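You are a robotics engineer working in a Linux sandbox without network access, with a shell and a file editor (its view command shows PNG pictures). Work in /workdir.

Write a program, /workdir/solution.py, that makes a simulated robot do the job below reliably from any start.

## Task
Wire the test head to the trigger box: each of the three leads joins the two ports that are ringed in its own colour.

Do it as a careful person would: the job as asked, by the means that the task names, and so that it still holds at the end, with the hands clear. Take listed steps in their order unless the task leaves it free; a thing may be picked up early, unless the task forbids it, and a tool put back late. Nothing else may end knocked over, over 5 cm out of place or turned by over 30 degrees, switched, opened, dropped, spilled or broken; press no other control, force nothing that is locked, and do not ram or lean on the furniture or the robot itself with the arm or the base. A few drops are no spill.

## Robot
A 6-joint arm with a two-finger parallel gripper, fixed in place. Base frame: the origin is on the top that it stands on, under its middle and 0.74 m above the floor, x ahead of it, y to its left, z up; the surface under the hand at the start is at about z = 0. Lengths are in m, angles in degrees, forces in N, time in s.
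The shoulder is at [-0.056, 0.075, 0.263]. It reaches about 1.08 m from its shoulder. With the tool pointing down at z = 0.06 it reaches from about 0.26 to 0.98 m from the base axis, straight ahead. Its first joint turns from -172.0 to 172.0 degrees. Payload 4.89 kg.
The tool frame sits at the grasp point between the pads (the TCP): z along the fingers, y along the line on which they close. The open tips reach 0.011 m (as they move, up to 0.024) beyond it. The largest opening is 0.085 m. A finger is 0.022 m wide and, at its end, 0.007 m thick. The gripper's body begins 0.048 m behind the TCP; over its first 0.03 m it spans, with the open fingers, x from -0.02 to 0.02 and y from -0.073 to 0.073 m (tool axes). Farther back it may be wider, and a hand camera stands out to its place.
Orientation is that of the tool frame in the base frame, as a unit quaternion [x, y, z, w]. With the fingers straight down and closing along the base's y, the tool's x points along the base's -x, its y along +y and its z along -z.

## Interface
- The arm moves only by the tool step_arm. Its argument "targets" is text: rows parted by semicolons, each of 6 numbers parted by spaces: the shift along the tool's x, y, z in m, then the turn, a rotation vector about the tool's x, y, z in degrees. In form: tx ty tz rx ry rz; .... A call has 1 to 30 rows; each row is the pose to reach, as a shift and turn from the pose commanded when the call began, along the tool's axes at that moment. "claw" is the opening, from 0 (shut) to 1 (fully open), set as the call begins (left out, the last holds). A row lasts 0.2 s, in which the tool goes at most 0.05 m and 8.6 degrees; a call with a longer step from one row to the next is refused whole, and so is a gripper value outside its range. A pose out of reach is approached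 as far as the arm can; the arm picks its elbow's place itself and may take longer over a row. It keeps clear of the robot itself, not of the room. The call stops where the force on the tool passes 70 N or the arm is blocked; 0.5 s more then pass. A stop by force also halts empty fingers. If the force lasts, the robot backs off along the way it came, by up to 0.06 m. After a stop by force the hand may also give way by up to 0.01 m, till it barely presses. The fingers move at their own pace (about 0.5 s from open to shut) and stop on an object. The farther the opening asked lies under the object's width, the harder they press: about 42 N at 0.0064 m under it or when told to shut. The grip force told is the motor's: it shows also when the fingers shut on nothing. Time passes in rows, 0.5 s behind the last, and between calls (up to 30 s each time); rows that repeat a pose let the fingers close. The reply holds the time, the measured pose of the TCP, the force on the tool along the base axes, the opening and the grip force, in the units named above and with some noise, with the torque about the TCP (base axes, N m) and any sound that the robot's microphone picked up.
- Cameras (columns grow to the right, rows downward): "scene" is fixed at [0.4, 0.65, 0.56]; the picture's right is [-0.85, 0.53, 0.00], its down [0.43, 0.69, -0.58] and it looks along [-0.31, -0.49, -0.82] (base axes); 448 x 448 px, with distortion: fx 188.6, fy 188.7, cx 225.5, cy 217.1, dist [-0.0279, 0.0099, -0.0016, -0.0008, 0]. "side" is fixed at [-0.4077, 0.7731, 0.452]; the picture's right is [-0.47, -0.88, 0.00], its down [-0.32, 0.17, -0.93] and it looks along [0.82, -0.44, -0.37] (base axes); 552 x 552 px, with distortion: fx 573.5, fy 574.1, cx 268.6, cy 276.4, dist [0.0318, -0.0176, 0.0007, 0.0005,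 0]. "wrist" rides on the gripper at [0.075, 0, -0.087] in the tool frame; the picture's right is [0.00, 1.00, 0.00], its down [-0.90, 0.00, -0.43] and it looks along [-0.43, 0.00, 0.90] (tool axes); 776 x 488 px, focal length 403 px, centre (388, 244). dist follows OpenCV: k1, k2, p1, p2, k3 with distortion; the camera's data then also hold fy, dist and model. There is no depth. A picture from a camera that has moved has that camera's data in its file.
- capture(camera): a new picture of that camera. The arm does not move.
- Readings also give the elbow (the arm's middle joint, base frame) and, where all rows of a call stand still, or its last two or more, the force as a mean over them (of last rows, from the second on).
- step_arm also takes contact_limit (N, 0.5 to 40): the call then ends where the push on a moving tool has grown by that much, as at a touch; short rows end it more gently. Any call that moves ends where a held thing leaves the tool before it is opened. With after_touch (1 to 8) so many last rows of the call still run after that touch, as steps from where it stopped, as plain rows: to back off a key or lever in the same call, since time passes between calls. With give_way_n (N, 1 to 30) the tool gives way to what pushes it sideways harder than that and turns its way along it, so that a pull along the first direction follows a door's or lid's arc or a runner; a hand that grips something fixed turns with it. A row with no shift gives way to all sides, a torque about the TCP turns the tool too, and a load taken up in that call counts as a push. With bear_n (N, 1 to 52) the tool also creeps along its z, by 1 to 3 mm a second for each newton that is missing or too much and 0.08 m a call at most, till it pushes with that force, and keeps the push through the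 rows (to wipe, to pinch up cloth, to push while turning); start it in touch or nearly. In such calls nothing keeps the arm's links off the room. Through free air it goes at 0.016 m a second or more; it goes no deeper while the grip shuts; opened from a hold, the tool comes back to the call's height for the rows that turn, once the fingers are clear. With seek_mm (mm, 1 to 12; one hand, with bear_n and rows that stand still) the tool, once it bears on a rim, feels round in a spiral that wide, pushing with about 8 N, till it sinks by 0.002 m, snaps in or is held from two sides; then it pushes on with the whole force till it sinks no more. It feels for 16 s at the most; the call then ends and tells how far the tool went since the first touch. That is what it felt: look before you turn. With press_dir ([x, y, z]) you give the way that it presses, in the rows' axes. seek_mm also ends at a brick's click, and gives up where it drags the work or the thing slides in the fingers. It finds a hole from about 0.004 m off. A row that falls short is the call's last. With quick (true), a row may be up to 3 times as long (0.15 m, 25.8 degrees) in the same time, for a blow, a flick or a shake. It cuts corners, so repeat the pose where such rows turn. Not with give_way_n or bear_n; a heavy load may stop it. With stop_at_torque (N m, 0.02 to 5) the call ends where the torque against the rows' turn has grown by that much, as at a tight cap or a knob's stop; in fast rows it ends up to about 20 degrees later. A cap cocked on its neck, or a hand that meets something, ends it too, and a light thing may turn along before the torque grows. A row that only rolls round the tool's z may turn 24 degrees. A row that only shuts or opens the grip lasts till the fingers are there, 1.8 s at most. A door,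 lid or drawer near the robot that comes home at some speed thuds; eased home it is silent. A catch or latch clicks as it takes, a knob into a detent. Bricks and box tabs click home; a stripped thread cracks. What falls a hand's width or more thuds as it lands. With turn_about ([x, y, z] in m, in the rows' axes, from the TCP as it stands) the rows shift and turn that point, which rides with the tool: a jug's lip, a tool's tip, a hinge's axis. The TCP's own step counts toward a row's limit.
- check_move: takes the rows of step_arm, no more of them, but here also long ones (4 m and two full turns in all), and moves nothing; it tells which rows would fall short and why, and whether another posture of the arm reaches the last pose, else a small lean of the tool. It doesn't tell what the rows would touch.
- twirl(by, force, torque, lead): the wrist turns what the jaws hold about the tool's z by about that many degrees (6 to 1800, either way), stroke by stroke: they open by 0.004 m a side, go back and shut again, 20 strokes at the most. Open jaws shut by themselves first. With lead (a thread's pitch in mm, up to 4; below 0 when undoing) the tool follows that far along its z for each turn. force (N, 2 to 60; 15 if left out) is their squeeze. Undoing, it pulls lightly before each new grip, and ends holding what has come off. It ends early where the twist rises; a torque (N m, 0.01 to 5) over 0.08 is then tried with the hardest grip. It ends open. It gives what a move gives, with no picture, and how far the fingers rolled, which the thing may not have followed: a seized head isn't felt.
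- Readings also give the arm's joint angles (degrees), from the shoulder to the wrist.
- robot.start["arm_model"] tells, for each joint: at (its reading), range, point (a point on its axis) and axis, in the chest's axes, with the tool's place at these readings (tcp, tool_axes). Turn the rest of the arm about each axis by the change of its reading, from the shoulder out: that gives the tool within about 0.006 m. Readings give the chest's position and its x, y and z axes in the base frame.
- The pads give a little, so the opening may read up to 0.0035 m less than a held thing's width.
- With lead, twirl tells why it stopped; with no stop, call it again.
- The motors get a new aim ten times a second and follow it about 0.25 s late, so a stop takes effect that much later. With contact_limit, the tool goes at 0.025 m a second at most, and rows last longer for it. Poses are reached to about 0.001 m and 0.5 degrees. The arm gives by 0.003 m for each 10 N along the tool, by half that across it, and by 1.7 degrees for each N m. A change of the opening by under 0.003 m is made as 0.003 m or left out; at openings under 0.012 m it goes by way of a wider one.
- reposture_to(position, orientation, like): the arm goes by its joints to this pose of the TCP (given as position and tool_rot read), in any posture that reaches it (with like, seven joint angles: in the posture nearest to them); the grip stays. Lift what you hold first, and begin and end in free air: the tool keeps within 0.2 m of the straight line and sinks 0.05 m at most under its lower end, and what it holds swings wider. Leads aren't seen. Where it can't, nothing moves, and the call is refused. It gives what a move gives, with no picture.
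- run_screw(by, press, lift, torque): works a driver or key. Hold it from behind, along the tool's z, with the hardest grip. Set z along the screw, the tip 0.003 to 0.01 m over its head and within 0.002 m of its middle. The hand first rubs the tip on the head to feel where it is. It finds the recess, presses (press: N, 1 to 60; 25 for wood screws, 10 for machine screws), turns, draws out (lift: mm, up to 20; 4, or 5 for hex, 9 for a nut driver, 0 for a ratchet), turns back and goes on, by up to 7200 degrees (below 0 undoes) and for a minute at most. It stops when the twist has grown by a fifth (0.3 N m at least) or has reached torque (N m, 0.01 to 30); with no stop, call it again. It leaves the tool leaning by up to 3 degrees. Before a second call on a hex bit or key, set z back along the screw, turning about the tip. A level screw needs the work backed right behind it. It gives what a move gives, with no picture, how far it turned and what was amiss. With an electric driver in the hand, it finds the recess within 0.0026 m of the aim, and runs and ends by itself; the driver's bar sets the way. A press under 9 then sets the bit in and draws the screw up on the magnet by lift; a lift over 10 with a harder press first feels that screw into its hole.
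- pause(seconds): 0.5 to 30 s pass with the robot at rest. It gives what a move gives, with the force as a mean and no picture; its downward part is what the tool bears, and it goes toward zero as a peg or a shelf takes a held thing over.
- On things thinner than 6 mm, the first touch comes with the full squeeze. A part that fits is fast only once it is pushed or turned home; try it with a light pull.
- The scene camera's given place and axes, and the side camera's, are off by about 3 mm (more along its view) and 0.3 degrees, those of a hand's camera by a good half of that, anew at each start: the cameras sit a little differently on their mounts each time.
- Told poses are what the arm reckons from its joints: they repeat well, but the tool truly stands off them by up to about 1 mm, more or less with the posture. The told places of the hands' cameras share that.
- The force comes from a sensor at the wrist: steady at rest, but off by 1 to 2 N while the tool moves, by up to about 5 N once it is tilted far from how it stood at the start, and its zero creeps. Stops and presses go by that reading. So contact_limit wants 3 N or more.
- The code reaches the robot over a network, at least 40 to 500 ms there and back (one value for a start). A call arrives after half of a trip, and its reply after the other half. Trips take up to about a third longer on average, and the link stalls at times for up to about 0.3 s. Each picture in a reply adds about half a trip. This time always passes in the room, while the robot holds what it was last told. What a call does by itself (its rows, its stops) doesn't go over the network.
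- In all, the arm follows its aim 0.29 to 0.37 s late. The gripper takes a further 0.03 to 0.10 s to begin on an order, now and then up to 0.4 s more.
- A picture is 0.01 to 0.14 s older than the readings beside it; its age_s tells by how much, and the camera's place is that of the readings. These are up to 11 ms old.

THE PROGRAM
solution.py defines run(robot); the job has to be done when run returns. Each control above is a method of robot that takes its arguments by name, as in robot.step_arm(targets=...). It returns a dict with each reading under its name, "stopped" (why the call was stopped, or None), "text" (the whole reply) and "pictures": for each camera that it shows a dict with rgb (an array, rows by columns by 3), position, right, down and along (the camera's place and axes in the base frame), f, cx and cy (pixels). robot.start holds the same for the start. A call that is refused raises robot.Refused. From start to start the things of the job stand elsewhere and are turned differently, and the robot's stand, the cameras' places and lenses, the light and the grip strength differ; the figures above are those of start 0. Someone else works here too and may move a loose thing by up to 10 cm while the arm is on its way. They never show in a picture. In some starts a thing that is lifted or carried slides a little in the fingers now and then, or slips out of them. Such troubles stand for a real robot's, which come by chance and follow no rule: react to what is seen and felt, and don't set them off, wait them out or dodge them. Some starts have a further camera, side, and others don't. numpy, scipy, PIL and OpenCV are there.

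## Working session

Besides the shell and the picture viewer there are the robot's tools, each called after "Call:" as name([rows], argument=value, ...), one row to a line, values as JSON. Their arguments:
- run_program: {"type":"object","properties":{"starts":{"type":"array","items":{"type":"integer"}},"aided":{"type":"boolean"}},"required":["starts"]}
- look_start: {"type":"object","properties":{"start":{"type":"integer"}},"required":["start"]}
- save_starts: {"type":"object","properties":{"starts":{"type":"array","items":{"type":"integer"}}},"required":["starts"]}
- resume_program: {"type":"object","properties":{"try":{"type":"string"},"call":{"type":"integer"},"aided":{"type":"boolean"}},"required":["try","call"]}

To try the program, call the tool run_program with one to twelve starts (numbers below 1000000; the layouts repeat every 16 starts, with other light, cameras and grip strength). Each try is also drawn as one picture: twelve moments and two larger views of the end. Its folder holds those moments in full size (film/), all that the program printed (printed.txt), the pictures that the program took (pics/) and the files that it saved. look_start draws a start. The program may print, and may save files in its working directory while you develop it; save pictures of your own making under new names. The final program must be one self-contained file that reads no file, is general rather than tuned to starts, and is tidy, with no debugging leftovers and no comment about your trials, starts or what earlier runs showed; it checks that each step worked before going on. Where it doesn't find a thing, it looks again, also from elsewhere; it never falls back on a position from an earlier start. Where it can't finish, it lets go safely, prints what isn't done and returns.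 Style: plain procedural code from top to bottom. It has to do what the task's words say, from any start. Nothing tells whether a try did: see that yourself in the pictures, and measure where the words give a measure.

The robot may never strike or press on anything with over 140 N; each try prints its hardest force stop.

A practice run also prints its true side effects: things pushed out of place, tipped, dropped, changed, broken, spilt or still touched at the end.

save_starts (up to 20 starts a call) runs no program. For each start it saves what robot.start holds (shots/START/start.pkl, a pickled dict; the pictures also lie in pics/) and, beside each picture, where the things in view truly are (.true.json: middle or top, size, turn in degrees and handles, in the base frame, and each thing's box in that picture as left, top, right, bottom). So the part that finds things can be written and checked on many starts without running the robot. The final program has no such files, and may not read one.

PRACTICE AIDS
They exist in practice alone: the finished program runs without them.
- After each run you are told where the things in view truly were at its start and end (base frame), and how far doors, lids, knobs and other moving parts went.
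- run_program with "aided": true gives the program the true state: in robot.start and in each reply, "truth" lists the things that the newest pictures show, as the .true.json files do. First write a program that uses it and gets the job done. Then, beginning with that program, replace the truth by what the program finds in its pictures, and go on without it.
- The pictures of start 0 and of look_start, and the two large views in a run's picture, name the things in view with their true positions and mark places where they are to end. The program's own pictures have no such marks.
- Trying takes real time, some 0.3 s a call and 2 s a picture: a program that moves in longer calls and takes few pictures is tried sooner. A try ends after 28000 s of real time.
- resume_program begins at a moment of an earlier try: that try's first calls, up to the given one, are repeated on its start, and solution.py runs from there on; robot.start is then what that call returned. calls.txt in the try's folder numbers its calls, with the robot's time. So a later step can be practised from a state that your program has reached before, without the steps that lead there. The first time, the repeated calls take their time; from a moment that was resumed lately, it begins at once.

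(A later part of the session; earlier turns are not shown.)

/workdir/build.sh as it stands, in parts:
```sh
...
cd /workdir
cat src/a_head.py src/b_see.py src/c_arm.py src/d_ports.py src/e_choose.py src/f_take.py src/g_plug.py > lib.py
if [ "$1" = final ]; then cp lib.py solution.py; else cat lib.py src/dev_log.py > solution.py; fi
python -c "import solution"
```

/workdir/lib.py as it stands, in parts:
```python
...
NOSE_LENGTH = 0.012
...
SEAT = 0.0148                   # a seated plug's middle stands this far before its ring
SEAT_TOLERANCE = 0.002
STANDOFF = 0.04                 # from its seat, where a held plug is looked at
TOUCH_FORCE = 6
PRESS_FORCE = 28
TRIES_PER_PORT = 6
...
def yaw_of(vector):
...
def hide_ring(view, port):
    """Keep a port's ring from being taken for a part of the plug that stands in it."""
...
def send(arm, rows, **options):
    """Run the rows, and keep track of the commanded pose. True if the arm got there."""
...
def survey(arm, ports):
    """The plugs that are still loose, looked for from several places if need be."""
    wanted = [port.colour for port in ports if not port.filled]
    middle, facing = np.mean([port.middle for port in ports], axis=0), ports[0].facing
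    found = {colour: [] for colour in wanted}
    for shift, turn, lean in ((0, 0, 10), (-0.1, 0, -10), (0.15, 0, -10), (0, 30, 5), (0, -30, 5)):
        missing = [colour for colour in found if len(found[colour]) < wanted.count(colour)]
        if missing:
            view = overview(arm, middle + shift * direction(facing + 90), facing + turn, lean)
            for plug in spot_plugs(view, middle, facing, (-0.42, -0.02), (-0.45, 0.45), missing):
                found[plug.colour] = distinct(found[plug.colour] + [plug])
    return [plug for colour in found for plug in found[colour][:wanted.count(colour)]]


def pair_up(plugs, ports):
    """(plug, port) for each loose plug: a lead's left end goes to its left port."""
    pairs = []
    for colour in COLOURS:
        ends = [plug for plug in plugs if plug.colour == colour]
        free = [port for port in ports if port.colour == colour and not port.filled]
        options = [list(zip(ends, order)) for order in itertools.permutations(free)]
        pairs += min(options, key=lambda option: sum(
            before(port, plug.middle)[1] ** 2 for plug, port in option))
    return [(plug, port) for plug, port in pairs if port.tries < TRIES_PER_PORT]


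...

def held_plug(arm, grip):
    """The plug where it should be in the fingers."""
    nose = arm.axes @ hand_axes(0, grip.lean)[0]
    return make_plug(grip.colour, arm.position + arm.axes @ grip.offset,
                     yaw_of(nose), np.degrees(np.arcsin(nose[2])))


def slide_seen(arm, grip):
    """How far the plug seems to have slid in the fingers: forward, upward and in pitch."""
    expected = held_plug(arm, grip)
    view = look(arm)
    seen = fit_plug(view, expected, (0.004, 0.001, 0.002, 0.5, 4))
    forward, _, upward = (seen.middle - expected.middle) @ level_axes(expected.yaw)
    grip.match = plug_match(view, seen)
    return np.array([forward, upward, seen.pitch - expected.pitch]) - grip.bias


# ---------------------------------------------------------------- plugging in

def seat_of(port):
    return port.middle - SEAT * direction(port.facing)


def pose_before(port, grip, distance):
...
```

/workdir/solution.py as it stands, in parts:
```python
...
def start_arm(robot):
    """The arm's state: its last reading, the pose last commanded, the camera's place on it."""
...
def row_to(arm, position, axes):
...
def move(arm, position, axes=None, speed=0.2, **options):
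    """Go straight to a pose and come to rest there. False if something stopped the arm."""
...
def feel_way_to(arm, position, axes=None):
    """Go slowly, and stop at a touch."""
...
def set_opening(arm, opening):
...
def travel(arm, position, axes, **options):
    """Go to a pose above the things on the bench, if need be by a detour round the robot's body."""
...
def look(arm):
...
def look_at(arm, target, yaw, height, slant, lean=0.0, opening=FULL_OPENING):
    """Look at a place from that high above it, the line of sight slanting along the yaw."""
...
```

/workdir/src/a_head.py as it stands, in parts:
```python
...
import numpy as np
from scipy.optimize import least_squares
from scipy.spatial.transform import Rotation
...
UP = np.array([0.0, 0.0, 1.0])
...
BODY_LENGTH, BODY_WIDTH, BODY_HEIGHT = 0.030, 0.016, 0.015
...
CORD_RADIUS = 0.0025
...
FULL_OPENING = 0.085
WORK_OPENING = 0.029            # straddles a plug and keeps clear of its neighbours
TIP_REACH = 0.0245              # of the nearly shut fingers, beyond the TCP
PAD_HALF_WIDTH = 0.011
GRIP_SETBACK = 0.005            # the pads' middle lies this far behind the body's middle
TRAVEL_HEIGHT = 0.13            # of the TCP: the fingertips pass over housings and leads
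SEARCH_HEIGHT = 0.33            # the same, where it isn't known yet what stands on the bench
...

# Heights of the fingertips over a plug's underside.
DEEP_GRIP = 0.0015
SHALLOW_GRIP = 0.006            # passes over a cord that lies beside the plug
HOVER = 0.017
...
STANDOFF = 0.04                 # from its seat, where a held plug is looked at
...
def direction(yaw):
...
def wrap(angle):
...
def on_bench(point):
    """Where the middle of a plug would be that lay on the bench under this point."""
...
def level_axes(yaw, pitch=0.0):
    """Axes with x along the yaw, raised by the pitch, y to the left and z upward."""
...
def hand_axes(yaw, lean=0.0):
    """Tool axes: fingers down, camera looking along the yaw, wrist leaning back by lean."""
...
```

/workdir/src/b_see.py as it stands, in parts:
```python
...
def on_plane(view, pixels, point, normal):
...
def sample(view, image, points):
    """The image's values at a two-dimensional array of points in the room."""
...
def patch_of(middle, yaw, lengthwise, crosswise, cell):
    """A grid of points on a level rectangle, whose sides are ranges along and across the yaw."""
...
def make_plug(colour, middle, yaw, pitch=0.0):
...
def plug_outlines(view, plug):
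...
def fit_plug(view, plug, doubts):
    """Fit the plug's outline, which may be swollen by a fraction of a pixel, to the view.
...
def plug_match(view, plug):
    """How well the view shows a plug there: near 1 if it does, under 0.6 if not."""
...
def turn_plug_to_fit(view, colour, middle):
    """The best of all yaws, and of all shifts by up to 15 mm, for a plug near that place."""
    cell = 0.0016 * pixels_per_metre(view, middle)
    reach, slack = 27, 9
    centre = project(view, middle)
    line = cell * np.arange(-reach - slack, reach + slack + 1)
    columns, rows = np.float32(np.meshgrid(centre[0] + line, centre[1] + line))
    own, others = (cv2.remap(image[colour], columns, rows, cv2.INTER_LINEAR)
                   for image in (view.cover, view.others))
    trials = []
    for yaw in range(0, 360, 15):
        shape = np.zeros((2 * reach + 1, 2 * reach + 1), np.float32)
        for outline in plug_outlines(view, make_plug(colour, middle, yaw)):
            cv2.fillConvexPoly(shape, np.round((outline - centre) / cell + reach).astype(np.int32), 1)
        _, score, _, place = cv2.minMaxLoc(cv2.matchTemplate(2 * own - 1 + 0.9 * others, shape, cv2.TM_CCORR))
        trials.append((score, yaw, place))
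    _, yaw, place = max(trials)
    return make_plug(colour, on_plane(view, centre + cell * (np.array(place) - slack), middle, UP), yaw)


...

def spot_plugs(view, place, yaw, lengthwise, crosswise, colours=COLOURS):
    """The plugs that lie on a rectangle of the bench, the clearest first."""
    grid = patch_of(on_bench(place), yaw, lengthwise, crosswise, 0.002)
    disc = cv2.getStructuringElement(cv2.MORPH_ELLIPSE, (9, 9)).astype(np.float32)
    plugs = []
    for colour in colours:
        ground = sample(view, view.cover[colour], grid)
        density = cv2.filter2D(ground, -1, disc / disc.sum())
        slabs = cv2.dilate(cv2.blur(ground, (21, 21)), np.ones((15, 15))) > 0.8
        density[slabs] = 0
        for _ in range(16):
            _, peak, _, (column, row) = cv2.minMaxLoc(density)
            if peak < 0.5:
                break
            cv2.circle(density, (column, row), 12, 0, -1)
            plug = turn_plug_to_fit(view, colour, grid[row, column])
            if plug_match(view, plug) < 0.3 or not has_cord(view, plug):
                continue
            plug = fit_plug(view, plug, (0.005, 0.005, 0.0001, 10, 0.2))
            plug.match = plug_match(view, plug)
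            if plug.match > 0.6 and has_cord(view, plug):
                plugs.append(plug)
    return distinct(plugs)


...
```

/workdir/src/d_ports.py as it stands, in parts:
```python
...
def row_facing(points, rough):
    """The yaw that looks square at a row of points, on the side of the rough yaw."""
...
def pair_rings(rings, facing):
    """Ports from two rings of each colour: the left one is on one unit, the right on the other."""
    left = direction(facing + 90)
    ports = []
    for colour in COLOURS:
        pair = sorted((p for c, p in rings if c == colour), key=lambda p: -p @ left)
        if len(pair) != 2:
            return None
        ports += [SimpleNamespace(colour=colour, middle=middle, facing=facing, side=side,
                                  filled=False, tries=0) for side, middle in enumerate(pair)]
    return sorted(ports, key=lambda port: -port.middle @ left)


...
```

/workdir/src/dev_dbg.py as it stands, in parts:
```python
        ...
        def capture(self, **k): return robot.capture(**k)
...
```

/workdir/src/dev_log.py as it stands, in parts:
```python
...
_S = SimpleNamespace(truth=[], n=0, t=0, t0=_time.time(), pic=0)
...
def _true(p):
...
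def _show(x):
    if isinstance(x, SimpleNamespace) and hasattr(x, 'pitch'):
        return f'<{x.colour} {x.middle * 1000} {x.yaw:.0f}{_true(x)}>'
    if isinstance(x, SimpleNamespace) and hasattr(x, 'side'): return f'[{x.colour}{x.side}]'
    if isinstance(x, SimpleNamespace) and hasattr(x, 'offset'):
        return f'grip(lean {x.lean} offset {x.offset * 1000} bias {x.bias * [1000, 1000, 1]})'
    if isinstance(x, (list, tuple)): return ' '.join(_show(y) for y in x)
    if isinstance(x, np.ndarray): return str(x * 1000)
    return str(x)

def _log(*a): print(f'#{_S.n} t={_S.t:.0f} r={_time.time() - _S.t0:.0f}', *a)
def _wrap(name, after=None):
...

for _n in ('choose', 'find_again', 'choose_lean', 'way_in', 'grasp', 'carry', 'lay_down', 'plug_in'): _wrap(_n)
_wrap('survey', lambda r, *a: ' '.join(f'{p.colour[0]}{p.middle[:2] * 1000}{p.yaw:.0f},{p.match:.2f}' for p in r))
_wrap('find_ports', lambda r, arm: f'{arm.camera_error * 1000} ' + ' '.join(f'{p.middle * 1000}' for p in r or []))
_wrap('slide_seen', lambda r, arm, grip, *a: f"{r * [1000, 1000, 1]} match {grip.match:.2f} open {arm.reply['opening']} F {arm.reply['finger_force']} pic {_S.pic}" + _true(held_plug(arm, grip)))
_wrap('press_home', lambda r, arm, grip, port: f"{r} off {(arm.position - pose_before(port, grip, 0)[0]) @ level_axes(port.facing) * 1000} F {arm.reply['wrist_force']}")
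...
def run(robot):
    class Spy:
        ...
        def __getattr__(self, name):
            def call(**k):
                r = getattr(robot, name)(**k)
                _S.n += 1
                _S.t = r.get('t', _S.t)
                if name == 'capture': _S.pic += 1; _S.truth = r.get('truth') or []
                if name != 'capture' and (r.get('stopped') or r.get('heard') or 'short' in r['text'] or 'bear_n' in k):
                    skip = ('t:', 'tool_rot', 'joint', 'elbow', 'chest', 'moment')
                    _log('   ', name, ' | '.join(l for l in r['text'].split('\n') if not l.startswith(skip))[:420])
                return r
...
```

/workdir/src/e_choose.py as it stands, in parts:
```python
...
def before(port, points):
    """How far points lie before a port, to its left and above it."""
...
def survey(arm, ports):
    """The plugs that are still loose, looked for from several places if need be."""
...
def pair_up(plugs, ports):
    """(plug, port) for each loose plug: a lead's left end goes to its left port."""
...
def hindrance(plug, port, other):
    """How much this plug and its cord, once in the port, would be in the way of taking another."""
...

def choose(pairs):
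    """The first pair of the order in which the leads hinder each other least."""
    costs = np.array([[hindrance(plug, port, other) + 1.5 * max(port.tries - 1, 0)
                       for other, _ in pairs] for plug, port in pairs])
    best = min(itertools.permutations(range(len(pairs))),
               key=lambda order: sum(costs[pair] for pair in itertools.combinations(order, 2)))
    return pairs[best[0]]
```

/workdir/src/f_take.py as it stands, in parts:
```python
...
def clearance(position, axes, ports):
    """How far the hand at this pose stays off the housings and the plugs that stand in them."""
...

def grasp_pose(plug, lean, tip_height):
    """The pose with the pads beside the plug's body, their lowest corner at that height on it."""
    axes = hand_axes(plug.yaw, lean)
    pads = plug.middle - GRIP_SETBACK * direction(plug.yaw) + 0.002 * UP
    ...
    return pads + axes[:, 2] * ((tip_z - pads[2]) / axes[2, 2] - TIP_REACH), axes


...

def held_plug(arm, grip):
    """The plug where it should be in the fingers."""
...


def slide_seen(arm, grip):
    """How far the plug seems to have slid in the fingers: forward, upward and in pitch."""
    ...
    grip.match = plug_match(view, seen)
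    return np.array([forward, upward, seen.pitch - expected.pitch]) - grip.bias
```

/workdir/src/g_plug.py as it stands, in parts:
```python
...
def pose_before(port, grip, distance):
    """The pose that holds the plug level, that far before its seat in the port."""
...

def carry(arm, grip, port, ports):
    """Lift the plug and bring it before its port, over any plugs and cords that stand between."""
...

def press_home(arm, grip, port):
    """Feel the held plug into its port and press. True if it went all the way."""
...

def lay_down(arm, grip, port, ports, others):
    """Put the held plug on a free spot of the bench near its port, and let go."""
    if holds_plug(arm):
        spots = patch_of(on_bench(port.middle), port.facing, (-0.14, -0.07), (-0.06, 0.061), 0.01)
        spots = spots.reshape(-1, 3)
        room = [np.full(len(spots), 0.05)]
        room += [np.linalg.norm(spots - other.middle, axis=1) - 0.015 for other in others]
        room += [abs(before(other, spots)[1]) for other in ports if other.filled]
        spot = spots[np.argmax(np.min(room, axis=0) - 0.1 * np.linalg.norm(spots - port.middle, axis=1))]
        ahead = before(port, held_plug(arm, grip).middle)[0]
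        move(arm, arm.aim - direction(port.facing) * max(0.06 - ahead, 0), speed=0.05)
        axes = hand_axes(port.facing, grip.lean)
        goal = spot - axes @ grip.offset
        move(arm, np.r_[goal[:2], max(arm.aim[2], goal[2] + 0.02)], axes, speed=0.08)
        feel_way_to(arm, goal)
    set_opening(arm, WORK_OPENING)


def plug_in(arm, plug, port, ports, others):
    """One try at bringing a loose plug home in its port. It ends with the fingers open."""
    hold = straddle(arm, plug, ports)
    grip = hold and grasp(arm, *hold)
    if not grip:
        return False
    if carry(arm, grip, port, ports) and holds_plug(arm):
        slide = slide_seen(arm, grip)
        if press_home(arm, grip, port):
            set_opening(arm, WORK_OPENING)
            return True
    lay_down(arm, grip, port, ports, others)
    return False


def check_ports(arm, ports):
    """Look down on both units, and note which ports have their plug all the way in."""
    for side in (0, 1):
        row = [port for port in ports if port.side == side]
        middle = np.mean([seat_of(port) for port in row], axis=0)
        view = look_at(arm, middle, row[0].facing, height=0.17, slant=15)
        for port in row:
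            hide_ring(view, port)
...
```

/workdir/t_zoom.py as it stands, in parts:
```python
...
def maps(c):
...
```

```bash
cd /workdir && python - <<'EOF'
s=open('src/b_see.py').read()
old=s[s.index('    trials = []\n    for yaw in range(0, 360, 15)'):s.index('def spot_plugs')]
s=s.replace(old,'''    yaws = range(0, 360, 15)
    shapes = np.zeros((len(yaws), 2 * reach + 1, 2 * reach + 1), np.float32)
    for shape, yaw in zip(shapes, yaws):
        for outline in plug_outlines(view, make_plug(colour, middle, yaw)):
            cv2.fillConvexPoly(shape, np.round((outline - centre) / cell + reach).astype(np.int32), 1)
    windows = sliding_window_view(2 * own - 1 + 0.9 * others, shapes.shape[1:])
    scores = np.tensordot(shapes, windows, ((1, 2), (2, 3)))
    best, row, column = np.unravel_index(np.argmax(scores), scores.shape)
    pixel = centre + cell * np.array([column - slack, row - slack])
    return make_plug(colour, on_plane(view, pixel, middle, UP), yaws[best])


def has_cord(view, plug):
    """Whether a thin cord of its colour leads away from the plug."""
    fan = np.array([direction(plug.yaw + 180 + turn) for turn in np.arange(-45, 45.1, 0.5)])
    radii = np.arange(0.032, 0.064, 0.003)
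    arcs = plug.middle + radii[:, None, None] * fan
    shown = sample(view, np.ones_like(view.maps[plug.colour]), arcs).min(axis=1) > 0.5
    widths = (sample(view, view.maps[plug.colour], arcs) > 0.35).sum(axis=1) * radii * np.radians(0.5)
    crossed = sample(view, view.others[plug.colour], arcs).max(axis=1) > 0.3
    thin = (widths > 0) & (widths < 6 * CORD_RADIUS)
    return ((widths > 0) | crossed | ~shown).all() and thin.sum() >= 4


''')
s=s.replace("if plug.match > 0.6 and has_cord","if plug.match > 0.7 and has_cord")
open('src/b_see.py','w').write(s)
s=open('src/a_head.py').read()
s=s.replace('from scipy.optimize','from numpy.lib.stride_tricks import sliding_window_view\nfrom scipy.optimize')
s=s.replace('''GRIP_SETBACK = 0.005            # the pads' middle lies this far behind the body's middle
''','')
s=s.replace('''# Heights of the fingertips''','''# How far behind the body's middle the pads close, and how far they open beforehand.
BY_BODY = SimpleNamespace(setback=0.005, opening=WORK_OPENING)
BY_CORD = SimpleNamespace(setback=0.04, opening=0.017)

# Heights of the fingertips''')
open('src/a_head.py','w').write(s)

s=open('src/d_ports.py').read()
s=s.replace('filled=False, tries=0)','filled=False, tries=0, stuck=False)')
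open('src/d_ports.py','w').write(s)

s=open('src/e_choose.py').read()
old=s[s.index('def choose(pairs)'):]
s=s.replace(old,'''def shoving(plug, port, plugs):
    """How badly a short, stiff lead would shove its loose end into other plugs as this end moves."""
    left = direction(port.facing + 90)
    cost = 0.0
    for end, other in itertools.permutations([p for p in plugs if p is not plug], 2):
        if end.colour == plug.colour:
            share = np.clip((0.3 - np.linalg.norm(end.middle - plug.middle)) / 0.12, 0, 0.7)
            way = np.linspace(0, -share * before(port, plug.middle)[1], 12)[:, None] * left
            gaps = np.linalg.norm((end.middle + way - other.middle) * [1, 1, 0], axis=1)
            cost += 2 * np.clip((min(gaps[0], 0.05) - gaps.min()) / 0.02, 0, 1)
    return cost


def choose(pairs):
    """The first pair of the order in which the leads hinder each other least."""
    plugs = [plug for plug, _ in pairs]
    first = [shoving(plug, port, plugs) + 3 * max(port.tries - 1, 0) for plug, port in pairs]
    later = np.array([[hindrance(plug, port, other) for other in plugs] for plug, port in pairs])
    best = min(itertools.permutations(range(len(pairs))), key=lambda order: first[order[0]] + sum(
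        later[pair] for pair in itertools.combinations(order, 2)))
    return pairs[best[0]]


''')
open('src/e_choose.py','w').write(s)

s=open('src/f_take.py').read()
old=s[s.index('def grasp_pose'):s.index('def held_plug')]
s=s.replace(old,'''def grasp_pose(plug, grip, tip_height):
    """The pose with the pads on both sides of the plug, their lowest corner at that height on it."""
    axes = hand_axes(plug.yaw, grip.lean)
    pads = plug.middle - grip.setback * direction(plug.yaw) + 0.002 * UP
    lift = PAD_HALF_WIDTH * np.sin(np.radians(grip.lean))
    tips = plug.middle[2] - BODY_HEIGHT / 2 + tip_height + lift
    return pads + axes[:, 2] * ((tips - pads[2]) / axes[2, 2] - TIP_REACH), axes


def plan_grip(plug, manner, ports):
    """A grip with the least lean that leaves the hand room at the plug; None if there is none."""
    grips = [SimpleNamespace(colour=plug.colour, lean=lean, **vars(manner)) for lean in (0, 10, 20, 30)]
    room = [min(clearance(*grasp_pose(plug, grip, DEEP_GRIP), ports), 0.006) for grip in grips]
    return grips[np.argmax(room)] if max(room) > -0.003 else None


def find_again(view, plug):
    """The plug as this view shows it, at or near where it was; None if it isn't there."""
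    fitted = fit_plug(view, plug, (0.005, 0.005, 0.0001, 10, 0.2))
    if plug_match(view, fitted) > 0.75:
        return fitted
    near = spot_plugs(view, plug.middle, plug.yaw, (-0.04, 0.04), (-0.04, 0.04), [plug.colour])
    return near[0] if near else fitted if plug_match(view, fitted) > 0.6 else None


def way_in(view, plug, grip, ports):
    """None if no cord lies where the fingers go. Else the shift to the nearest free spot."""
    grid = patch_of(plug.middle + 0.005 * UP, plug.yaw, (-0.055, 0.07), (-0.07, 0.07), 0.001)
    along, across, _ = np.moveaxis((grid - plug.middle) @ level_axes(plug.yaw), 2, 0)
    itself = (abs(across) < 0.0115) & (along < 0.032)
    clutter = sample(view, view.others[plug.colour], grid) > 0.4
    clutter |= (sample(view, view.cover[plug.colour], grid) > 0.4) & ~itself
    along = along + grip.setback
    if not clutter[(abs(along) < 0.015) & (abs(across) < grip.opening / 2 + 0.011)].any():
        return None
    taken = cv2.dilate(clutter.astype(np.uint8), np.ones((23, 29)))
    cost = np.hypot(1.5 * along, across) + 0.5 * np.maximum(-along, 0) + taken
    hover, axes = grasp_pose(plug, grip, HOVER)
    room = min(clearance(hover, axes, ports), 0.004)
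    for cell in np.argsort(cost, axis=None)[:6000:10]:
        shift = level_axes(plug.yaw) @ [along.flat[cell], across.flat[cell], 0]
        if clearance(hover + shift, axes, ports) > room - 0.001:
            return shift
    return np.zeros(3)


def come_down_to(arm, position, axes, opening):
    """Bring the hand to a pose along its fingers, the last part slowly."""
    def at_height(height):
        return position + axes[:, 2] * (height - position[2]) / axes[2, 2]

    return (travel(arm, at_height(TRAVEL_HEIGHT), axes, claw=opening / FULL_OPENING)
            and move(arm, at_height(position[2] + 0.025), speed=0.1)
            and feel_way_to(arm, position))


def hover_over(arm, view, plug, grip, ports):
    """Bring the open fingers just over the plug, and settle how deep they are to take it.

    If a cord is in the way they come down shut beside it, move over the plug and open,
    which pushes the cord aside.
    """
    hover, axes = grasp_pose(plug, grip, HOVER)
    shift = way_in(view, plug, grip, ports)
    grip.depth = SHALLOW_GRIP if shift is not None and grip.setback < BODY_LENGTH / 2 else DEEP_GRIP
    if shift is None:
        come_down_to(arm, hover, axes, grip.opening)
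    elif come_down_to(arm, hover + shift, axes, 0.0):
        if np.linalg.norm(shift) > 0.002:
            feel_way_to(arm, hover)
        set_opening(arm, grip.opening)
    return np.linalg.norm(arm.position - hover) < 0.006


def lower_fingers(arm, plug, grip, shift=0.0):
    """Go down beside the plug, or that far ahead of it. False if the fingers land on something."""
    position, axes = grasp_pose(plug, grip, grip.depth)
    position = position + shift * direction(plug.yaw)
    if np.linalg.norm(row_to(arm, position, axes)[:3] @ arm.aim_axes.T * [1, 1, 0]) > 0.003:
        feel_way_to(arm, np.r_[position[:2], arm.aim[2]], axes)
    feel_way_to(arm, position, axes)
    return arm.position[2] < grasp_pose(plug, grip, SHALLOW_GRIP + 0.002)[0][2]


def push_neighbour_off(arm, plug, grip, ports):
    """Go down ahead of the plug or behind it and slide along it, to part it from its neighbour."""
    grip.depth = SHALLOW_GRIP
    position, axes = grasp_pose(plug, grip, grip.depth)
    for shift in (0.025, -0.02, 0.046, -0.04):
        if clearance(position + shift * direction(plug.yaw), axes, ports) > 0.002:
            move(arm, np.r_[arm.aim[:2], grasp_pose(plug, grip, HOVER)[0][2]], speed=0.05)
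            if lower_fingers(arm, plug, grip, shift):
                return feel_way_to(arm, position)
    return False


def get_beside(arm, plug, grip, ports):
    """From just over the plug, get the pads on both sides of it. Gives the plug as last seen."""
    for first in (True, False):
        seen = find_again(look(arm), plug)
        if not seen or np.linalg.norm(seen.middle - plug.middle) > 0.015:
            return None
        if abs(wrap(seen.yaw - plug.yaw)) > 20:
            return None
        plug = seen
        if lower_fingers(arm, plug, grip):
            return plug
        if not (first and push_neighbour_off(arm, plug, grip, ports)):
            return None


def take(arm, view, plug, manner, ports):
    """Shut the fingers on a plug that the view shows. Gives the grip, or None."""
    grip = plan_grip(plug, manner, ports)
    plug = grip and hover_over(arm, view, plug, grip, ports) and get_beside(arm, plug, grip, ports)
    if not plug:
        return None
    set_opening(arm, 0.0)
    grip.offset = (plug.middle - arm.position) @ arm.axes * [1, 0, 1]
    return grip


def holds_plug(arm):
    return BODY_WIDTH - 0.004 < arm.reply['opening'] < BODY_WIDTH + 0.002


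''')
s=s.replace("return np.array([forward, upward, seen.pitch - expected.pitch]) - grip.bias","return np.array([forward, upward, seen.pitch - expected.pitch])")
open('src/f_take.py','w').write(s)

s=open('src/g_plug.py').read()
old=s[s.index('def lay_down'):s.index('def check_ports')]
s=s.replace(old,'''def lay_down(arm, grip, port, ports, others):
    """Put what the fingers hold on a free spot of the bench near the port, and let go."""
    if arm.reply['opening'] > CORD_RADIUS:
        spots = patch_of(on_bench(port.middle), port.facing, (-0.15, -0.075), (-0.06, 0.061), 0.01)
        spots = spots.reshape(-1, 3)
        room = [np.full(len(spots), 0.05)]
        room += [np.linalg.norm(spots - other.middle, axis=1) - 0.015 for other in others]
        room += [abs(before(other, spots)[1]) for other in ports if other.filled]
        spot = spots[np.argmax(np.min(room, axis=0) - 0.1 * np.linalg.norm(spots - port.middle, axis=1))]
        draw_off(arm, grip, port)
        axes = hand_axes(port.facing, grip.lean)
        goal = spot - axes @ grip.offset
        height = max(arm.aim[2], goal[2] + 0.025)
        move(arm, np.r_[arm.aim[:2], height], speed=0.05)
        move(arm, np.r_[goal[:2], height], axes, speed=0.08)
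        feel_way_to(arm, goal + 0.001 * UP)
    set_opening(arm, WORK_OPENING)


def plug_in(arm, plug, port, ports, others):
    """One try at bringing a loose plug home in its port. It ends with the fingers open.

    A plug that the fingers couldn't get at before is only towed, by its cord, to a free spot.
    """
    view = look_at(arm, plug.middle, plug.yaw, height=0.21, slant=10, opening=WORK_OPENING)
    plug = find_again(view, plug)
    if not plug:
        return False
    towing = port.stuck
    grip = take(arm, view, plug, BY_CORD if towing else BY_BODY, ports)
    port.stuck = not towing and not (grip and holds_plug(arm))
    if not grip or port.stuck:
        set_opening(arm, WORK_OPENING)
        return False
    if not towing:
        slide_seen(arm, grip)
        if carry(arm, grip, port, ports) and holds_plug(arm):
            slide = slide_seen(arm, grip)
            if press_home(arm, grip, port):
                set_opening(arm, WORK_OPENING)
                return True
    lay_down(arm, grip, port, ports, others)
    return False


''')
old=s[s.index('def carry'):s.index('def press_home')]
s=s.replace(old,'''def draw_off(arm, grip, port):
    """Get the held plug off the bench, and away from the ports and the plugs that stand in them."""
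    middle = held_plug(arm, grip).middle
    back = max(0.065 - before(port, middle)[0], 0) * direction(port.facing)
    return feel_way_to(arm, arm.aim - back + max(0.018 - middle[2], 0) * UP)


def carry(arm, grip, port, ports):
    """Lift the plug and bring it before its port, over any plugs and cords that stand between."""
    aside = before(port, held_plug(arm, grip).middle)[1]
    lanes = [before(port, other.middle)[1] for other in ports if other.filled]
    crossing = any(min(aside, 0) - 0.025 < lane < max(aside, 0) + 0.025 for lane in lanes)
    goal, axes = pose_before(port, grip, STANDOFF)
    over = goal + 0.03 * UP * crossing
    return (draw_off(arm, grip, port)
            and move(arm, np.r_[arm.aim[:2], over[2]], speed=0.08)
            and move(arm, over, axes, speed=0.1)
            and (not crossing or feel_way_to(arm, goal)))


''')
open('src/g_plug.py','w').write(s)
s=open('src/dev_log.py').read()
s=s.replace("'choose_lean', 'way_in', 'grasp', ","'way_in', 'take', 'push_neighbour_off', ")
s=s.replace("""        return f'grip(lean {x.lean} offset {x.offset * 1000} bias {x.bias * [1000, 1000, 1]})'""","""        return f'grip(lean {x.lean} offset {x.offset * 1000} depth {x.depth})'""")
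open('src/dev_log.py','w').write(s)
EOF
cat > src/dev_resume.py <<'EOF'


def _resume(robot, error, places, filled, body):
    global _run
    def inner(spy):
        spy.start = dict(robot.start, pictures=robot.capture(camera='wrist')['pictures'])
        if 'position' not in spy.start: spy.start.update(robot.pause(seconds=0.5), pictures=spy.start['pictures'])
        arm = start_arm(spy)
        arm.camera_error = np.array(error) / 1000
        P = np.array(places).reshape(6, 3) / 1000
        facing = round(row_facing(P, -45) / 90) * 90
        ports = [SimpleNamespace(colour=c, middle=p, facing=facing, side=i // 3, filled=bool(f), tries=0, stuck=False)
                 for i, (c, p, f) in enumerate(zip('green red yellow green yellow red'.split(), P, filled))]
        body(arm, ports)
    _run = inner
    _logged_run(robot)

_logged_run = run
EOF
cat > res.sh <<'EOF'
#!/bin/sh
cd /workdir; ./build.sh; cat src/dev_resume.py >> solution.py; cat >> solution.py
EOF
chmod +x res.sh
./res.sh <<'EOF'
def body(arm, ports):
    pairs = pair_up(survey(arm, ports), ports)
    plug, port = [p for p in pairs if p[1] is ports[4]][0]
    port.filled = plug_in(arm, plug, port, ports, [p for p, _ in pairs if p is not plug])
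    survey(arm, ports)
def run(robot):
    _resume(robot, [2.6,0.1,-2.1], [398.7,694.6,50.,398.7,614.8,49.7,398.4,534.9,50.1,399.2,424.6,49.5,399.1,369.8,49.8,399.2,314.6,49.6], [0,0,1,0,0,0], body)
EOF
python t_start.py | cut -c1-130; sed -n 40,48p runs/011_start32/calls.txt
```

```text
0 1.0s 6 r:3mm,0,0.99 y:3mm,0,0.98 r:1mm,-1,0.98 y:3mm,-0,0.97 g:2mm,0,0.96 g:1mm,-2,0.90 | rings r0.043 g0.049 y0.040 y0.053
1 0.9s 6 r:2mm,0,0.99 r:3mm,2,0.99 y:4mm,1,0.98 y:4mm,3,0.98 g:4mm,-1,0.97 g:2mm,1,0.97 | rings 
2 0.9s 6 r:2mm,-0,0.98 y:1mm,-1,0.96 y:1mm,1,0.96 g:1mm,0,0.93 | rings r0.051 r0.059 g0.043 g0.057 y0.051 y0.052
3 0.8s 6 y:4mm,0,0.97 r:3mm,-1,0.97 g:2mm,-2,0.94 y:3mm,-2,0.94 | rings r0.053 r0.046 g0.046 y0.056 y0.053
4 0.2s 6  | rings 
5 0.2s 6  | rings 
6 0.9s 6 r:3mm,0,0.98 r:2mm,3,0.96 y:4mm,0,0.96 y:4mm,1,0.94 g:4mm,1,0.94 g:4mm,3,0.90 | rings r0.038 g0.035 y0.042
7 1.0s 6 r:4mm,1,0.99 y:5mm,1,0.98 r:4mm,-1,0.98 y:5mm,0,0.97 g:4mm,1,0.95 g:4mm,-1,0.91 | rings r0.039 g0.041 g0.041 y0.038 y0.03
8 0.5s 6 g:2mm,2,0.94 g:2mm,-0,0.93 y:1mm,1,0.88 y:3mm,0,0.79 | rings 
9 0.6s 6 r:5mm,-0,0.99 r:2mm,1,0.99 g:2mm,0,0.97 g:5mm,-1,0.97 y:3mm,1,0.95 y:3mm,-1,0.94 | rings r0.044 r0.041 g0.048 g0.040 y0.0
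10 0.9s 6 g:4mm,1,0.97 g:5mm,-2,0.95 r:4mm,2,0.95 r:4mm,-1,0.93 y:4mm,1,0.93 y:4mm,-1,0.92 | rings r0.036 g0.042 g0.031 y0.046 y0.
11 1.0s 6 r:3mm,-1,0.98 r:5mm,2,0.98 y:4mm,2,0.96 g:4mm,2,0.95 y:4mm,1,0.93 g:3mm,0,0.93 | rings r0.048 g0.042 g0.045 y0.047
12 0.7s 6 r:2mm,1,0.97 r:2mm,7,0.95 y:2mm,1,0.92 g:6mm,1,0.90 g:4mm,3,0.87 | rings 
13 0.9s 6 g:1mm,0,0.96 g:2mm,1,0.96 y:1mm,1,0.94 | rings r0.009
14 0.4s 6 y:2mm,0,0.96 g:2mm,0,0.94 g:4mm,-1,0.91 | rings 
15 0.9s 6 g:2mm,-0,0.98 g:2mm,1,0.98 r:1mm,2,0.97 r:1mm,-1,0.95 y:2mm,0,0.93 y:2mm,-1,0.90 | rings r0.032 r0.038 g0.032 g0.040 y0.
16 1.0s 6 g:4mm,-3,0.98 g:2mm,1,0.98 r:1mm,1,0.96 y:3mm,-1,0.96 r:5mm,-1,0.96 y:1mm,1,0.96 | rings r0.056 g0.052 y0.052 y0.054
17 0.7s 6 r:3mm,3,0.95 r:2mm,0,0.95 g:4mm,-0,0.94 g:3mm,0,0.93 y:4mm,2,0.91 y:3mm,1,0.90 | rings 
18 1.4s 6 g:3mm,1,0.94 g:2mm,-2,0.94 y:4mm,1,0.91 r:3mm,-2,0.90 y:2mm,-1,0.89 | rings r0.051 r0.049 g0.050 g0.058 y0.053 y0.064
19 1.3s 6 r:4mm,-1,0.97 r:3mm,0,0.97 y:3mm,-0,0.96 y:4mm,-1,0.96 g:3mm,1,0.95 | rings r0.054 g0.048 y0.049
20 0.6s 6 y:8mm,1,0.97 | rings 
21 0.4s 6  | rings 
22 0.9s 6 r:2mm,0,0.98 r:3mm,3,0.97 y:3mm,0,0.96 g:3mm,1,0.96 | rings r0.051 g0.048 y0.042 y0.048
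23 0.1s 6  | rings 
24 1.0s 6 r:3mm,1,0.97 y:5mm,1,0.95 g:4mm,1,0.94 r:3mm,4,0.94 y:4mm,3,0.92 g:4mm,2,0.92 | rings 
25 0.1s 6  | rings 
26 0.9s 6 r:2mm,2,0.98 y:1mm,1,0.98 r:1mm,-0,0.97 y:2mm,-1,0.97 g:1mm,1,0.97 g:2mm,-1,0.96 | rings r0.051 g0.038 g0.045 y0.044 y0.
27 1.1s 6 g:2mm,1,0.98 r:1mm,1,0.98 g:2mm,-1,0.97 y:3mm,1,0.97 y:3mm,0,0.96 r:3mm,-1,0.96 | rings r0.044 r0.055 g0.044 g0.047 y0.0
28 1.0s 6 r:4mm,3,0.98 r:3mm,1,0.98 y:3mm,2,0.98 y:3mm,1,0.96 g:5mm,-0,0.95 g:5mm,2,0.95 | rings r0.034
29 0.8s 6 r:1mm,1,0.99 g:2mm,-0,0.97 y:4mm,-1,0.96 | rings r0.051 g0.065 g0.048 y0.058 y0.047
30 1.1s 6 r:4mm,1,0.99 y:6mm,1,0.96 r:4mm,3,0.96 y:5mm,1,0.94 g:6mm,-1,0.90 g:6mm,1,0.90 | rings 
31 1.2s 6 g:4mm,0,0.99 g:5mm,1,0.97 r:3mm,-0,0.96 y:5mm,0,0.96 y:5mm,0,0.94 | rings r0.038 r0.032 g0.026 g0.038 y0.033 y0.027
40 61.1 s step_arm
41 63.5 s step_arm
42 63.7 s capture
43 66.9 s step_arm
44 72.6 s step_arm
45 74.1 s step_arm
46 75.9 s step_arm
47 76.0 s check_move
48 78.4 s step_arm
```

Call:
resume_program(try="011_start32", call=46, aided=true)

```text
start 32: the program ran to its end; ended at 127 s after 37 calls; force stops 0; side effects: none; picture: runs/012_start32/film.png
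truly, at the start (base frame, m): red lead middle [0.172, 0.489, 0.003]; red plug middle [0.302, 0.702, 0.008], turned -86.0 degrees; red plug middle [0.328, 0.293, 0.008], turned -89.0 degrees; green lead middle [0.168, 0.471, 0.006]; green plug middle [0.243, 0.656, 0.008], turned -74.0 degrees; green plug middle [0.323, 0.35, 0.008], turned -75.0 degrees; yellow lead middle [0.224, 0.544, 0.003]; yellow plug middle [0.338, 0.634, 0.008], turned -103.0 degrees; yellow plug middle [0.288, 0.418, 0.008], turned -103.0 degrees; lens plate middle [0.228, 0.155, 0.009], turned -90.0 degrees; cracked filter middle [0.153, 0.155, 0.009], turned -90.0 degrees
truly, at the end (base frame, m): red lead middle [0.172, 0.489, 0.003]; red plug middle [0.302, 0.702, 0.008], turned -86.0 degrees; red plug middle [0.328, 0.293, 0.008], turned -89.0 degrees; green lead middle [0.176, 0.473, 0.006]; green plug middle [0.243, 0.656, 0.008], turned -74.0 degrees; green plug middle [0.342, 0.357, 0.008], turned -77.0 degrees; yellow lead middle [0.286, 0.449, 0.035]; yellow plug middle [0.384, 0.535, 0.05], turned -90.0 degrees; yellow plug middle [0.384, 0.37, 0.051], turned -89.0 degrees
#3 t=79 r=400 survey g[241.9 654.7]17,0.95 g[322.9 347.5]12,0.89 r[302.5 700.5]4,0.99 r[329.5 290.8]-0,0.99 y[295.9 359.1]4,0.97
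#6 t=82 r=433 find_again <yellow [295.5 360.8   7.5] 6 | err [-0.2 -1.1 -0.5] yaw -0.2 tilt 90>
#6 t=82 r=433 way_in [-0.2  2.   0. ]
#13 t=91 r=515 find_again <yellow [294.9 361.    7.5] 6 | err [-0.7 -0.9 -0.5] yaw -0.4 tilt 90>
#14 t=93 r=520     step_arm position: [0.29, 0.3608, 0.0347] | wrist_force: [-0.6, -0.8, 1.6] | opening: 0.0293 | finger_force: 0.3 | stopped in row 4: the force on the tool changed by as much as was asked; the commanded pose now lies on the row's line, as far along as the tool got
#17 t=97 r=537     step_arm position: [0.3154, 0.3632, 0.0386] | wrist_force: [-0.4, -0.6, 1.0] | opening: 0.0293 | finger_force: 0.2 | stopped in row 3: the force on the tool changed by as much as was asked; the commanded pose now lies on the row's line, as far along as the tool got
#21 t=105 r=562 push_neighbour_off True
#22 t=105 r=579 find_again <yellow [295.1 361.3   7.5] 6 | err [-0.4  0.4 -0.5] yaw 0.2 tilt 90>
#24 t=108 r=590 take grip(lean 0 offset [-5.7  0.  23.3] depth 0.006)
#25 t=108 r=615 slide_seen [ 0.4 -0.3 -1.7] match 0.97 open 0.0161 F 24.2 pic 5 | err [-1.4  0.2 -0.5] yaw 0.4 tilt 90
#28 t=113 r=635 carry True
#29 t=113 r=658 slide_seen [ 1.2 -1.6  0.8] match 0.97 open 0.0161 F 23.5 pic 6 | err [-1.2 -0.2 -0.1] yaw 0.3 tilt 90
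#31 t=121 r=695     step_arm position: [0.3824, 0.3694, 0.0742] | wrist_force: [-3.0, 0.1, -0.4] | mean force: [-13.02, -0.01, 2.24] | opening: 0.0161 | finger_force: 23.3 | the tool went since the first touch: [0.0139, -0.0003, 0.001] | heard: snap | stopped in row 2: it sank and bears again, or is held from two sides; the commanded pose is now the measured one
#31 t=121 r=695 press_home True off [ 3.8 -0.4  1.1] F [-3.0, 0.1, -0.4]
#32 t=123 r=706 plug_in True
#36 t=127 r=764 survey g[342.2 354.8]11,0.98 g[241.6 655. ]17,0.95 r[302.2 700.8]4,0.99 r[329.3 291.2]-0,0.99
#36 t=127 r=764 end
```

```bash
cd /workdir && grep -h -i -o "finger_force[^|]*\|grip [0-9.]*\|ff [0-9.]*" runs/00[245]*/printed.txt | sort | uniq -c | sort -rn | head; head -c 2500 runs/004_start0/printed.txt; uptime
```

```text
      1 finger_force: 0.2
      1 finger_force', 'joint angles', 'elbow', "joints allow a turn about the tool's z of", 'chest position', 'chest axes', 'truth', 'pictures'])
 t 2.1 p [0.2846, 0.419, 0.0799] q [0.113, 0.994, -0.001, -0.004] F [0.0, 0.1, 0.4] M [-0.01, 0.0, -0.01] op 0.0357 0.1 stop None
down t 3.6 p [0.2846, 0.4184, 0.0255] q [0.112, 0.994, -0.001, -0.003] F [-0.1, 0.0, 0.5] M [-0.01, -0.02, 0.01] op 0.0357 0.0 stop None
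down cam in tool [ 0.075   0.0006 -0.0879] [('yellow plug', [0.288, 0.418, 0.008], -103.0, 90)]
shut t 5.7 p [0.2846, 0.4184, 0.0255] q [0.112, 0.994, -0.001, -0.003] F [0.0, 0.1, 0.5] M [-0.01, 0.0, 0.01] op 0.0159 41.6 stop None
shut cam in tool [ 0.075   0.0007 -0.0879] [('yellow plug', [0.287, 0.418, 0.008], -103.0, 90)]
up t 7.1 p [0.2845, 0.4184, 0.0706] q [0.112, 0.994, -0.001, -0.002] F [0.3, 0.0, -0.8] M [0.0, 0.04, -0.02] op 0.0159 41.4 stop None
pre t 8.6 p [0.338, 0.3712, 0.0699] q [0.003, 1.0, 0.0, 0.0] F [-0.1, 0.3, -0.5] M [-0.05, -0.01, -0.01] op 0.0159 42.2 stop None
pre cam in tool [ 0.0749  0.0008 -0.0881] [('yellow plug', [0.341, 0.371, 0.052], -90.0, 90)]
pre t 9.8 p [0.3599, 0.3708, 0.0696] q [0.003, 1.0, -0.001, -0.001] F [-0.3, 0.1, -0.7] M [-0.02, -0.05, -0.01] op 0.0159 41.5 stop None
pre2 cam in tool [ 0.0751  0.0009 -0.088 ] [('yellow plug', [0.363, 0.371, 0.052], -90.0, 90)]
in -2 t 11.3 p [0.3656, 0.371, 0.0695] q [0.003, 1.0, -0.001, 0.0] F [-0.3, 0.2, -0.4] M [-0.03, -0.05, 0.01] op 0.0159 41.6 stop None
in 0 t 12.6 p [0.368, 0.3708, 0.0695] q [0.003, 1.0, -0.001, 0.0] F [-0.3, 0.2, -0.2] M [-0.04, -0.04, -0.01] op 0.0159 41.9 stop None
in 2 t 13.9 p [0.3698, 0.3704, 0.0699] q [0.003, 1.0, -0.001, -0.001] F [-1.7, 0.8, -0.9] M [-0.07, 0.04, 0.01] op 0.0159 41.5 stop None
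in 4 t 15.2 p [0.3708, 0.3704, 0.0686] q [0.003, 1.0, -0.001, -0.004] F [-3.8, 0.6, -5.1] M [-0.02, 0.14, 0.01] op 0.0159 41.6 stop None
in 6 t 16.5 p [0.3718, 0.3702, 0.0685] q [0.003, 1.0, -0.002, -0.005] F [-4.7, -1.0, -4.7] M [-0.07, 0.17, -0.03] op 0.0159 41.8 stop None
in 8 t 17.8 p [0.3746, 0.3702, 0.0683] q [0.003, 1.0, -0.002, -0.004] F [-3.7, -1.3, -4.8] M [-0.09, 0.15, -0.05] op 0.0159 42.1 stop None
in 10 t 19.1 p [0.3756, 0.3703, 0.0684] q [0.003, 1.0, -0.002, -0.006] F [-6.8, -0.3, -4.1] M [-0.06, 0.18, -0.03] op 0.0159 42.4 stop None
in 12 t 20.4 p [0.3765, 0.3701, 0.0684] q [0.003, 1.0, -0.002, -0.007] F [-10.1, -1.4, -3.2] M [-0.06, 0.18, -0.05] op 0.0159 42.4 stop None
in 14 t 21.7 p [0.3769, 0.3705, 0.0684] q [0.003, 1.0, -0.002, -0.008] F [-13.7, -2.5, -2.4] M [-0.09, 0.22, -0.06] op 0.0159 41.8 stop None
in cam in tool [ 0.0746  0.0007 -0.0882] [('yellow plug', [0.38, 0.37, 0 12:12:01 up  2:22,  0 users,  load average: 0.00, 0.01, 0.08
```

```bash
cd /workdir && python - <<'EOF'
s=open('src/f_take.py').read()
old=s[s.index('def held_plug'):]
s=s.replace(old,'''def held_plug(arm, grip):
    """The plug where it should be in the fingers."""
    nose = arm.axes @ hand_axes(0, grip.lean)[0]
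    return make_plug(grip.colour, arm.position + arm.axes @ grip.offset,
                     yaw_of(nose), np.degrees(np.arcsin(nose[2])))


def check_grip(arm, grip):
    """Look at the held plug and note any slide in the fingers. False if it must be taken anew."""
    if not holds_plug(arm):
        return False
    view, expected = look(arm), held_plug(arm, grip)
    seen = fit_plug(view, expected, (0.006, 0.001, 0.003, 0.5, 6))
    slide, tilt = np.linalg.norm(seen.middle - expected.middle), seen.pitch - expected.pitch
    if plug_match(view, seen) < 0.8 or slide > 0.008 or abs(tilt) > 15:
        return False
    if slide > 0.0025 or abs(tilt) > 6:
        grip.offset = (seen.middle - arm.position) @ arm.axes * [1, 0, 1]
        grip.lean -= tilt
    return True


''')
open('src/f_take.py','w').write(s)

s=open('src/e_choose.py').read()
s=s.replace("found[colour][:wanted.count(colour)]]","found[colour][:2]]")
s=s.replace("options = [list(zip(ends, order)) for order in itertools.permutations(free)]",
"options = [list(zip(*orders)) for orders in itertools.product(\n            itertools.permutations(ends), itertools.permutations(free))]")
open('src/e_choose.py','w').write(s)

s=open('src/a_head.py').read()
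s=s.replace('''BY_CORD =''','''BY_CONE = SimpleNamespace(setback=0.028, opening=WORK_OPENING)
BY_CORD =''')
s=s.replace("PRESS_FORCE = 28","PRESS_FORCE = 30")
open('src/a_head.py','w').write(s)

s=open('src/g_plug.py').read()
old=s[s.index('def press_home'):s.index('def lay_down')]
s=s.replace(old,'''def press(arm, port, **options):
    """Press toward the port. True if a snap was heard."""
    way = [float(value) for value in direction(port.facing) @ arm.aim_axes]
    send(arm, [np.zeros(6)] * (2 if options else 12), bear_n=PRESS_FORCE, press_dir=way, **options)
    return 'snap' in arm.reply.get('heard', '')


def gap_at(view, port):
    """How far the plug in a port stands short of its seat; None if the port has no plug."""
    hide_ring(view, port)
    guess = make_plug(port.colour, seat_of(port) - 0.002 * direction(port.facing), port.facing)
    seen = fit_plug(view, guess, (0.008, 0.001, 0.0002, 2, 0.5))
    gap = before(port, seen.middle)[0] - SEAT
    return gap if plug_match(view, seen) > 0.7 and gap < LOOSE_GAP else None


def insert(arm, grip, port, ports):
    """Feel the held plug into its port and press. 'home', 'loose', or None if it isn't in."""
    seat, axes = pose_before(port, grip, 0)
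    if clearance(seat, axes, [other for other in ports if other is port]) < 0:
        return None
    if not feel_way_to(arm, *pose_before(port, grip, NOSE_LENGTH + 0.004)):
        return None
    if press(arm, port, seek_mm=5) and (seat - arm.position) @ direction(port.facing) < 0.004:
        return 'home'
    return None if gap_at(look(arm), port) is None else 'loose'


''')
old=s[s.index('def plug_in'):s.index('def run(')]
s=s.replace(old,'''def plug_in(arm, plug, port, ports, others):
    """One try at bringing a loose plug home in its port. It ends with the fingers open.

    A plug that the fingers couldn't get at before is only towed, by its cord, to a free spot.
    """
    view = look_at(arm, plug.middle, plug.yaw, height=0.21, slant=10, opening=WORK_OPENING)
    plug = find_again(view, plug)
    if not plug:
        return
    towing = port.stuck
    grip = take(arm, view, plug, BY_CORD if towing else BY_BODY, ports)
    port.stuck = not towing and not (grip and holds_plug(arm))
    if grip and not port.stuck:
        state = (not towing and carry(arm, grip, port, ports) and check_grip(arm, grip)
                 and insert(arm, grip, port, ports))
        port.filled = bool(state)
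        if not state:
            lay_down(arm, grip, port, ports, others)
    else:
        state = None
    set_opening(arm, WORK_OPENING)
    if state == 'loose':
        check_unit(arm, ports, port.side)


def push_from_behind(arm, port, gap):
    """Take a plug that stands loose in its port by the cone, and press on its shoulders."""
    plug = make_plug(port.colour, seat_of(port) - gap * direction(port.facing), port.facing)
    grip = SimpleNamespace(lean=0, **vars(BY_CONE))
    if come_down_to(arm, *grasp_pose(plug, grip, DEEP_GRIP), grip.opening):
        set_opening(arm, 0.0)
        press(arm, port)
        move(arm, arm.aim - 0.001 * direction(port.facing))
        set_opening(arm, WORK_OPENING)


def check_unit(arm, ports, side):
    """Look down on one unit, push home the plugs that stand loose, and note which are home."""
    row = [port for port in ports if port.side == side]
    middle = np.mean([seat_of(port) for port in row], axis=0)
    for pushes_left in (2, 1, 0):
        view = look_at(arm, middle, row[0].facing, height=0.17, slant=15)
        gaps = [gap_at(view, port) for port in row]
        loose = [(port, gap) for port, gap in zip(row, gaps) if gap is not None and gap > SEAT_TOLERANCE]
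        for port, gap in zip(row, gaps):
            port.filled = gap is not None and gap <= SEAT_TOLERANCE
        if not loose or not pushes_left:
            return
        for port, gap in loose:
            push_from_behind(arm, port, gap)


def wire_up(arm, ports):
    """Plug in until a look at the ports shows all six plugs home, or no try is left."""
    just_checked = False
    while True:
        plugs = survey(arm, ports)
        pairs = pair_up(plugs, ports)
        as_expected = len(plugs) == sum(not port.filled for port in ports)
        if pairs and (as_expected or just_checked):
            plug, port = choose(pairs)
            port.tries += 1
            plug_in(arm, plug, port, ports, [other for other in plugs if other is not plug])
            just_checked = False
        elif just_checked:
            return
        else:
            check_unit(arm, ports, 0)
            check_unit(arm, ports, 1)
            just_checked = True


''')
s=s.replace('''        feel_way_to(arm, goal + 0.001 * UP)
    set_opening(arm, WORK_OPENING)
''','''        feel_way_to(arm, goal + 0.001 * UP)
''').replace("near the port, and let go.","near the port.")
s=s.replace("[other for other in ports if other is port]","[port]").replace("def insert(arm, grip, port, ports)","def insert(arm, grip, port)").replace("insert(arm, grip, port, ports))","insert(arm, grip, port))")
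s=s.replace("if clearance(seat, axes, [port]) < 0:","if clearance(seat, axes, [port]) < -0.002:")
open('src/g_plug.py','w').write(s)
s=open('src/a_head.py').read()
s=s.replace("SEAT_TOLERANCE = 0.002\n","SEAT_TOLERANCE = 0.002\nLOOSE_GAP = 0.0065              # a plug that stands farther out isn't in the port\n")
open('src/a_head.py','w').write(s)

s=open('src/dev_log.py').read()
a=s.index("_wrap('slide_seen'"); b=s.index('def run(robot)')
s=s[:a]+'''_wrap('insert', lambda r, arm, grip, port: f"{r} off {(arm.position - pose_before(port, grip, 0)[0]) @ level_axes(port.facing) * 1000} F {arm.reply['wrist_force']}")
_wrap('gap_at', lambda r, view, port: f'{port.colour}{port.side} {None if r is None else round(r * 1000, 1)}')
_fit = fit_plug
def fit_plug(view, plug, doubts):
    seen = _fit(view, plug, doubts)
    if doubts[0] == 0.006:
        _log('in hand', (seen.middle - plug.middle) @ level_axes(plug.yaw) * 1000, f'pitch {seen.pitch - plug.pitch:.1f} match {plug_match(view, seen):.2f} pic {_S.pic}', 'open', _S.open, 'expected', _true(plug))
    return seen

'''+s[b:]
s=s.replace("'lay_down', 'plug_in'","'lay_down', 'check_grip', 'push_from_behind'")
s=s.replace("_S.t = r.get('t', _S.t)","_S.t = r.get('t', _S.t)\n                if 'opening' in r: _S.open = (r['opening'], r['finger_force'])")
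s=s.replace("if not l.startswith(skip))[:420])","if not l.startswith(skip)).split('; the commanded')[0].replace('the force on the tool changed by as much as was asked', 'touch')[:330])")
open('src/dev_log.py','w').write(s)
EOF
./build.sh; python - <<'EOF'
from lib import *
p=SimpleNamespace(middle=np.array([.4,.5,.05]),facing=0,filled=False)
g=SimpleNamespace(lean=0,offset=np.array([-.005,0,.018]))
for l in (0,-3,-6,-10): 
    g.lean=l; print(l,clearance(*pose_before(p,g,0),[p]))
EOF
```

```text
0 0.0007999999999999674
-3 -0.0002854662993501192
-6 -0.0016304881592539844
-10 -0.0038197147410009014
```

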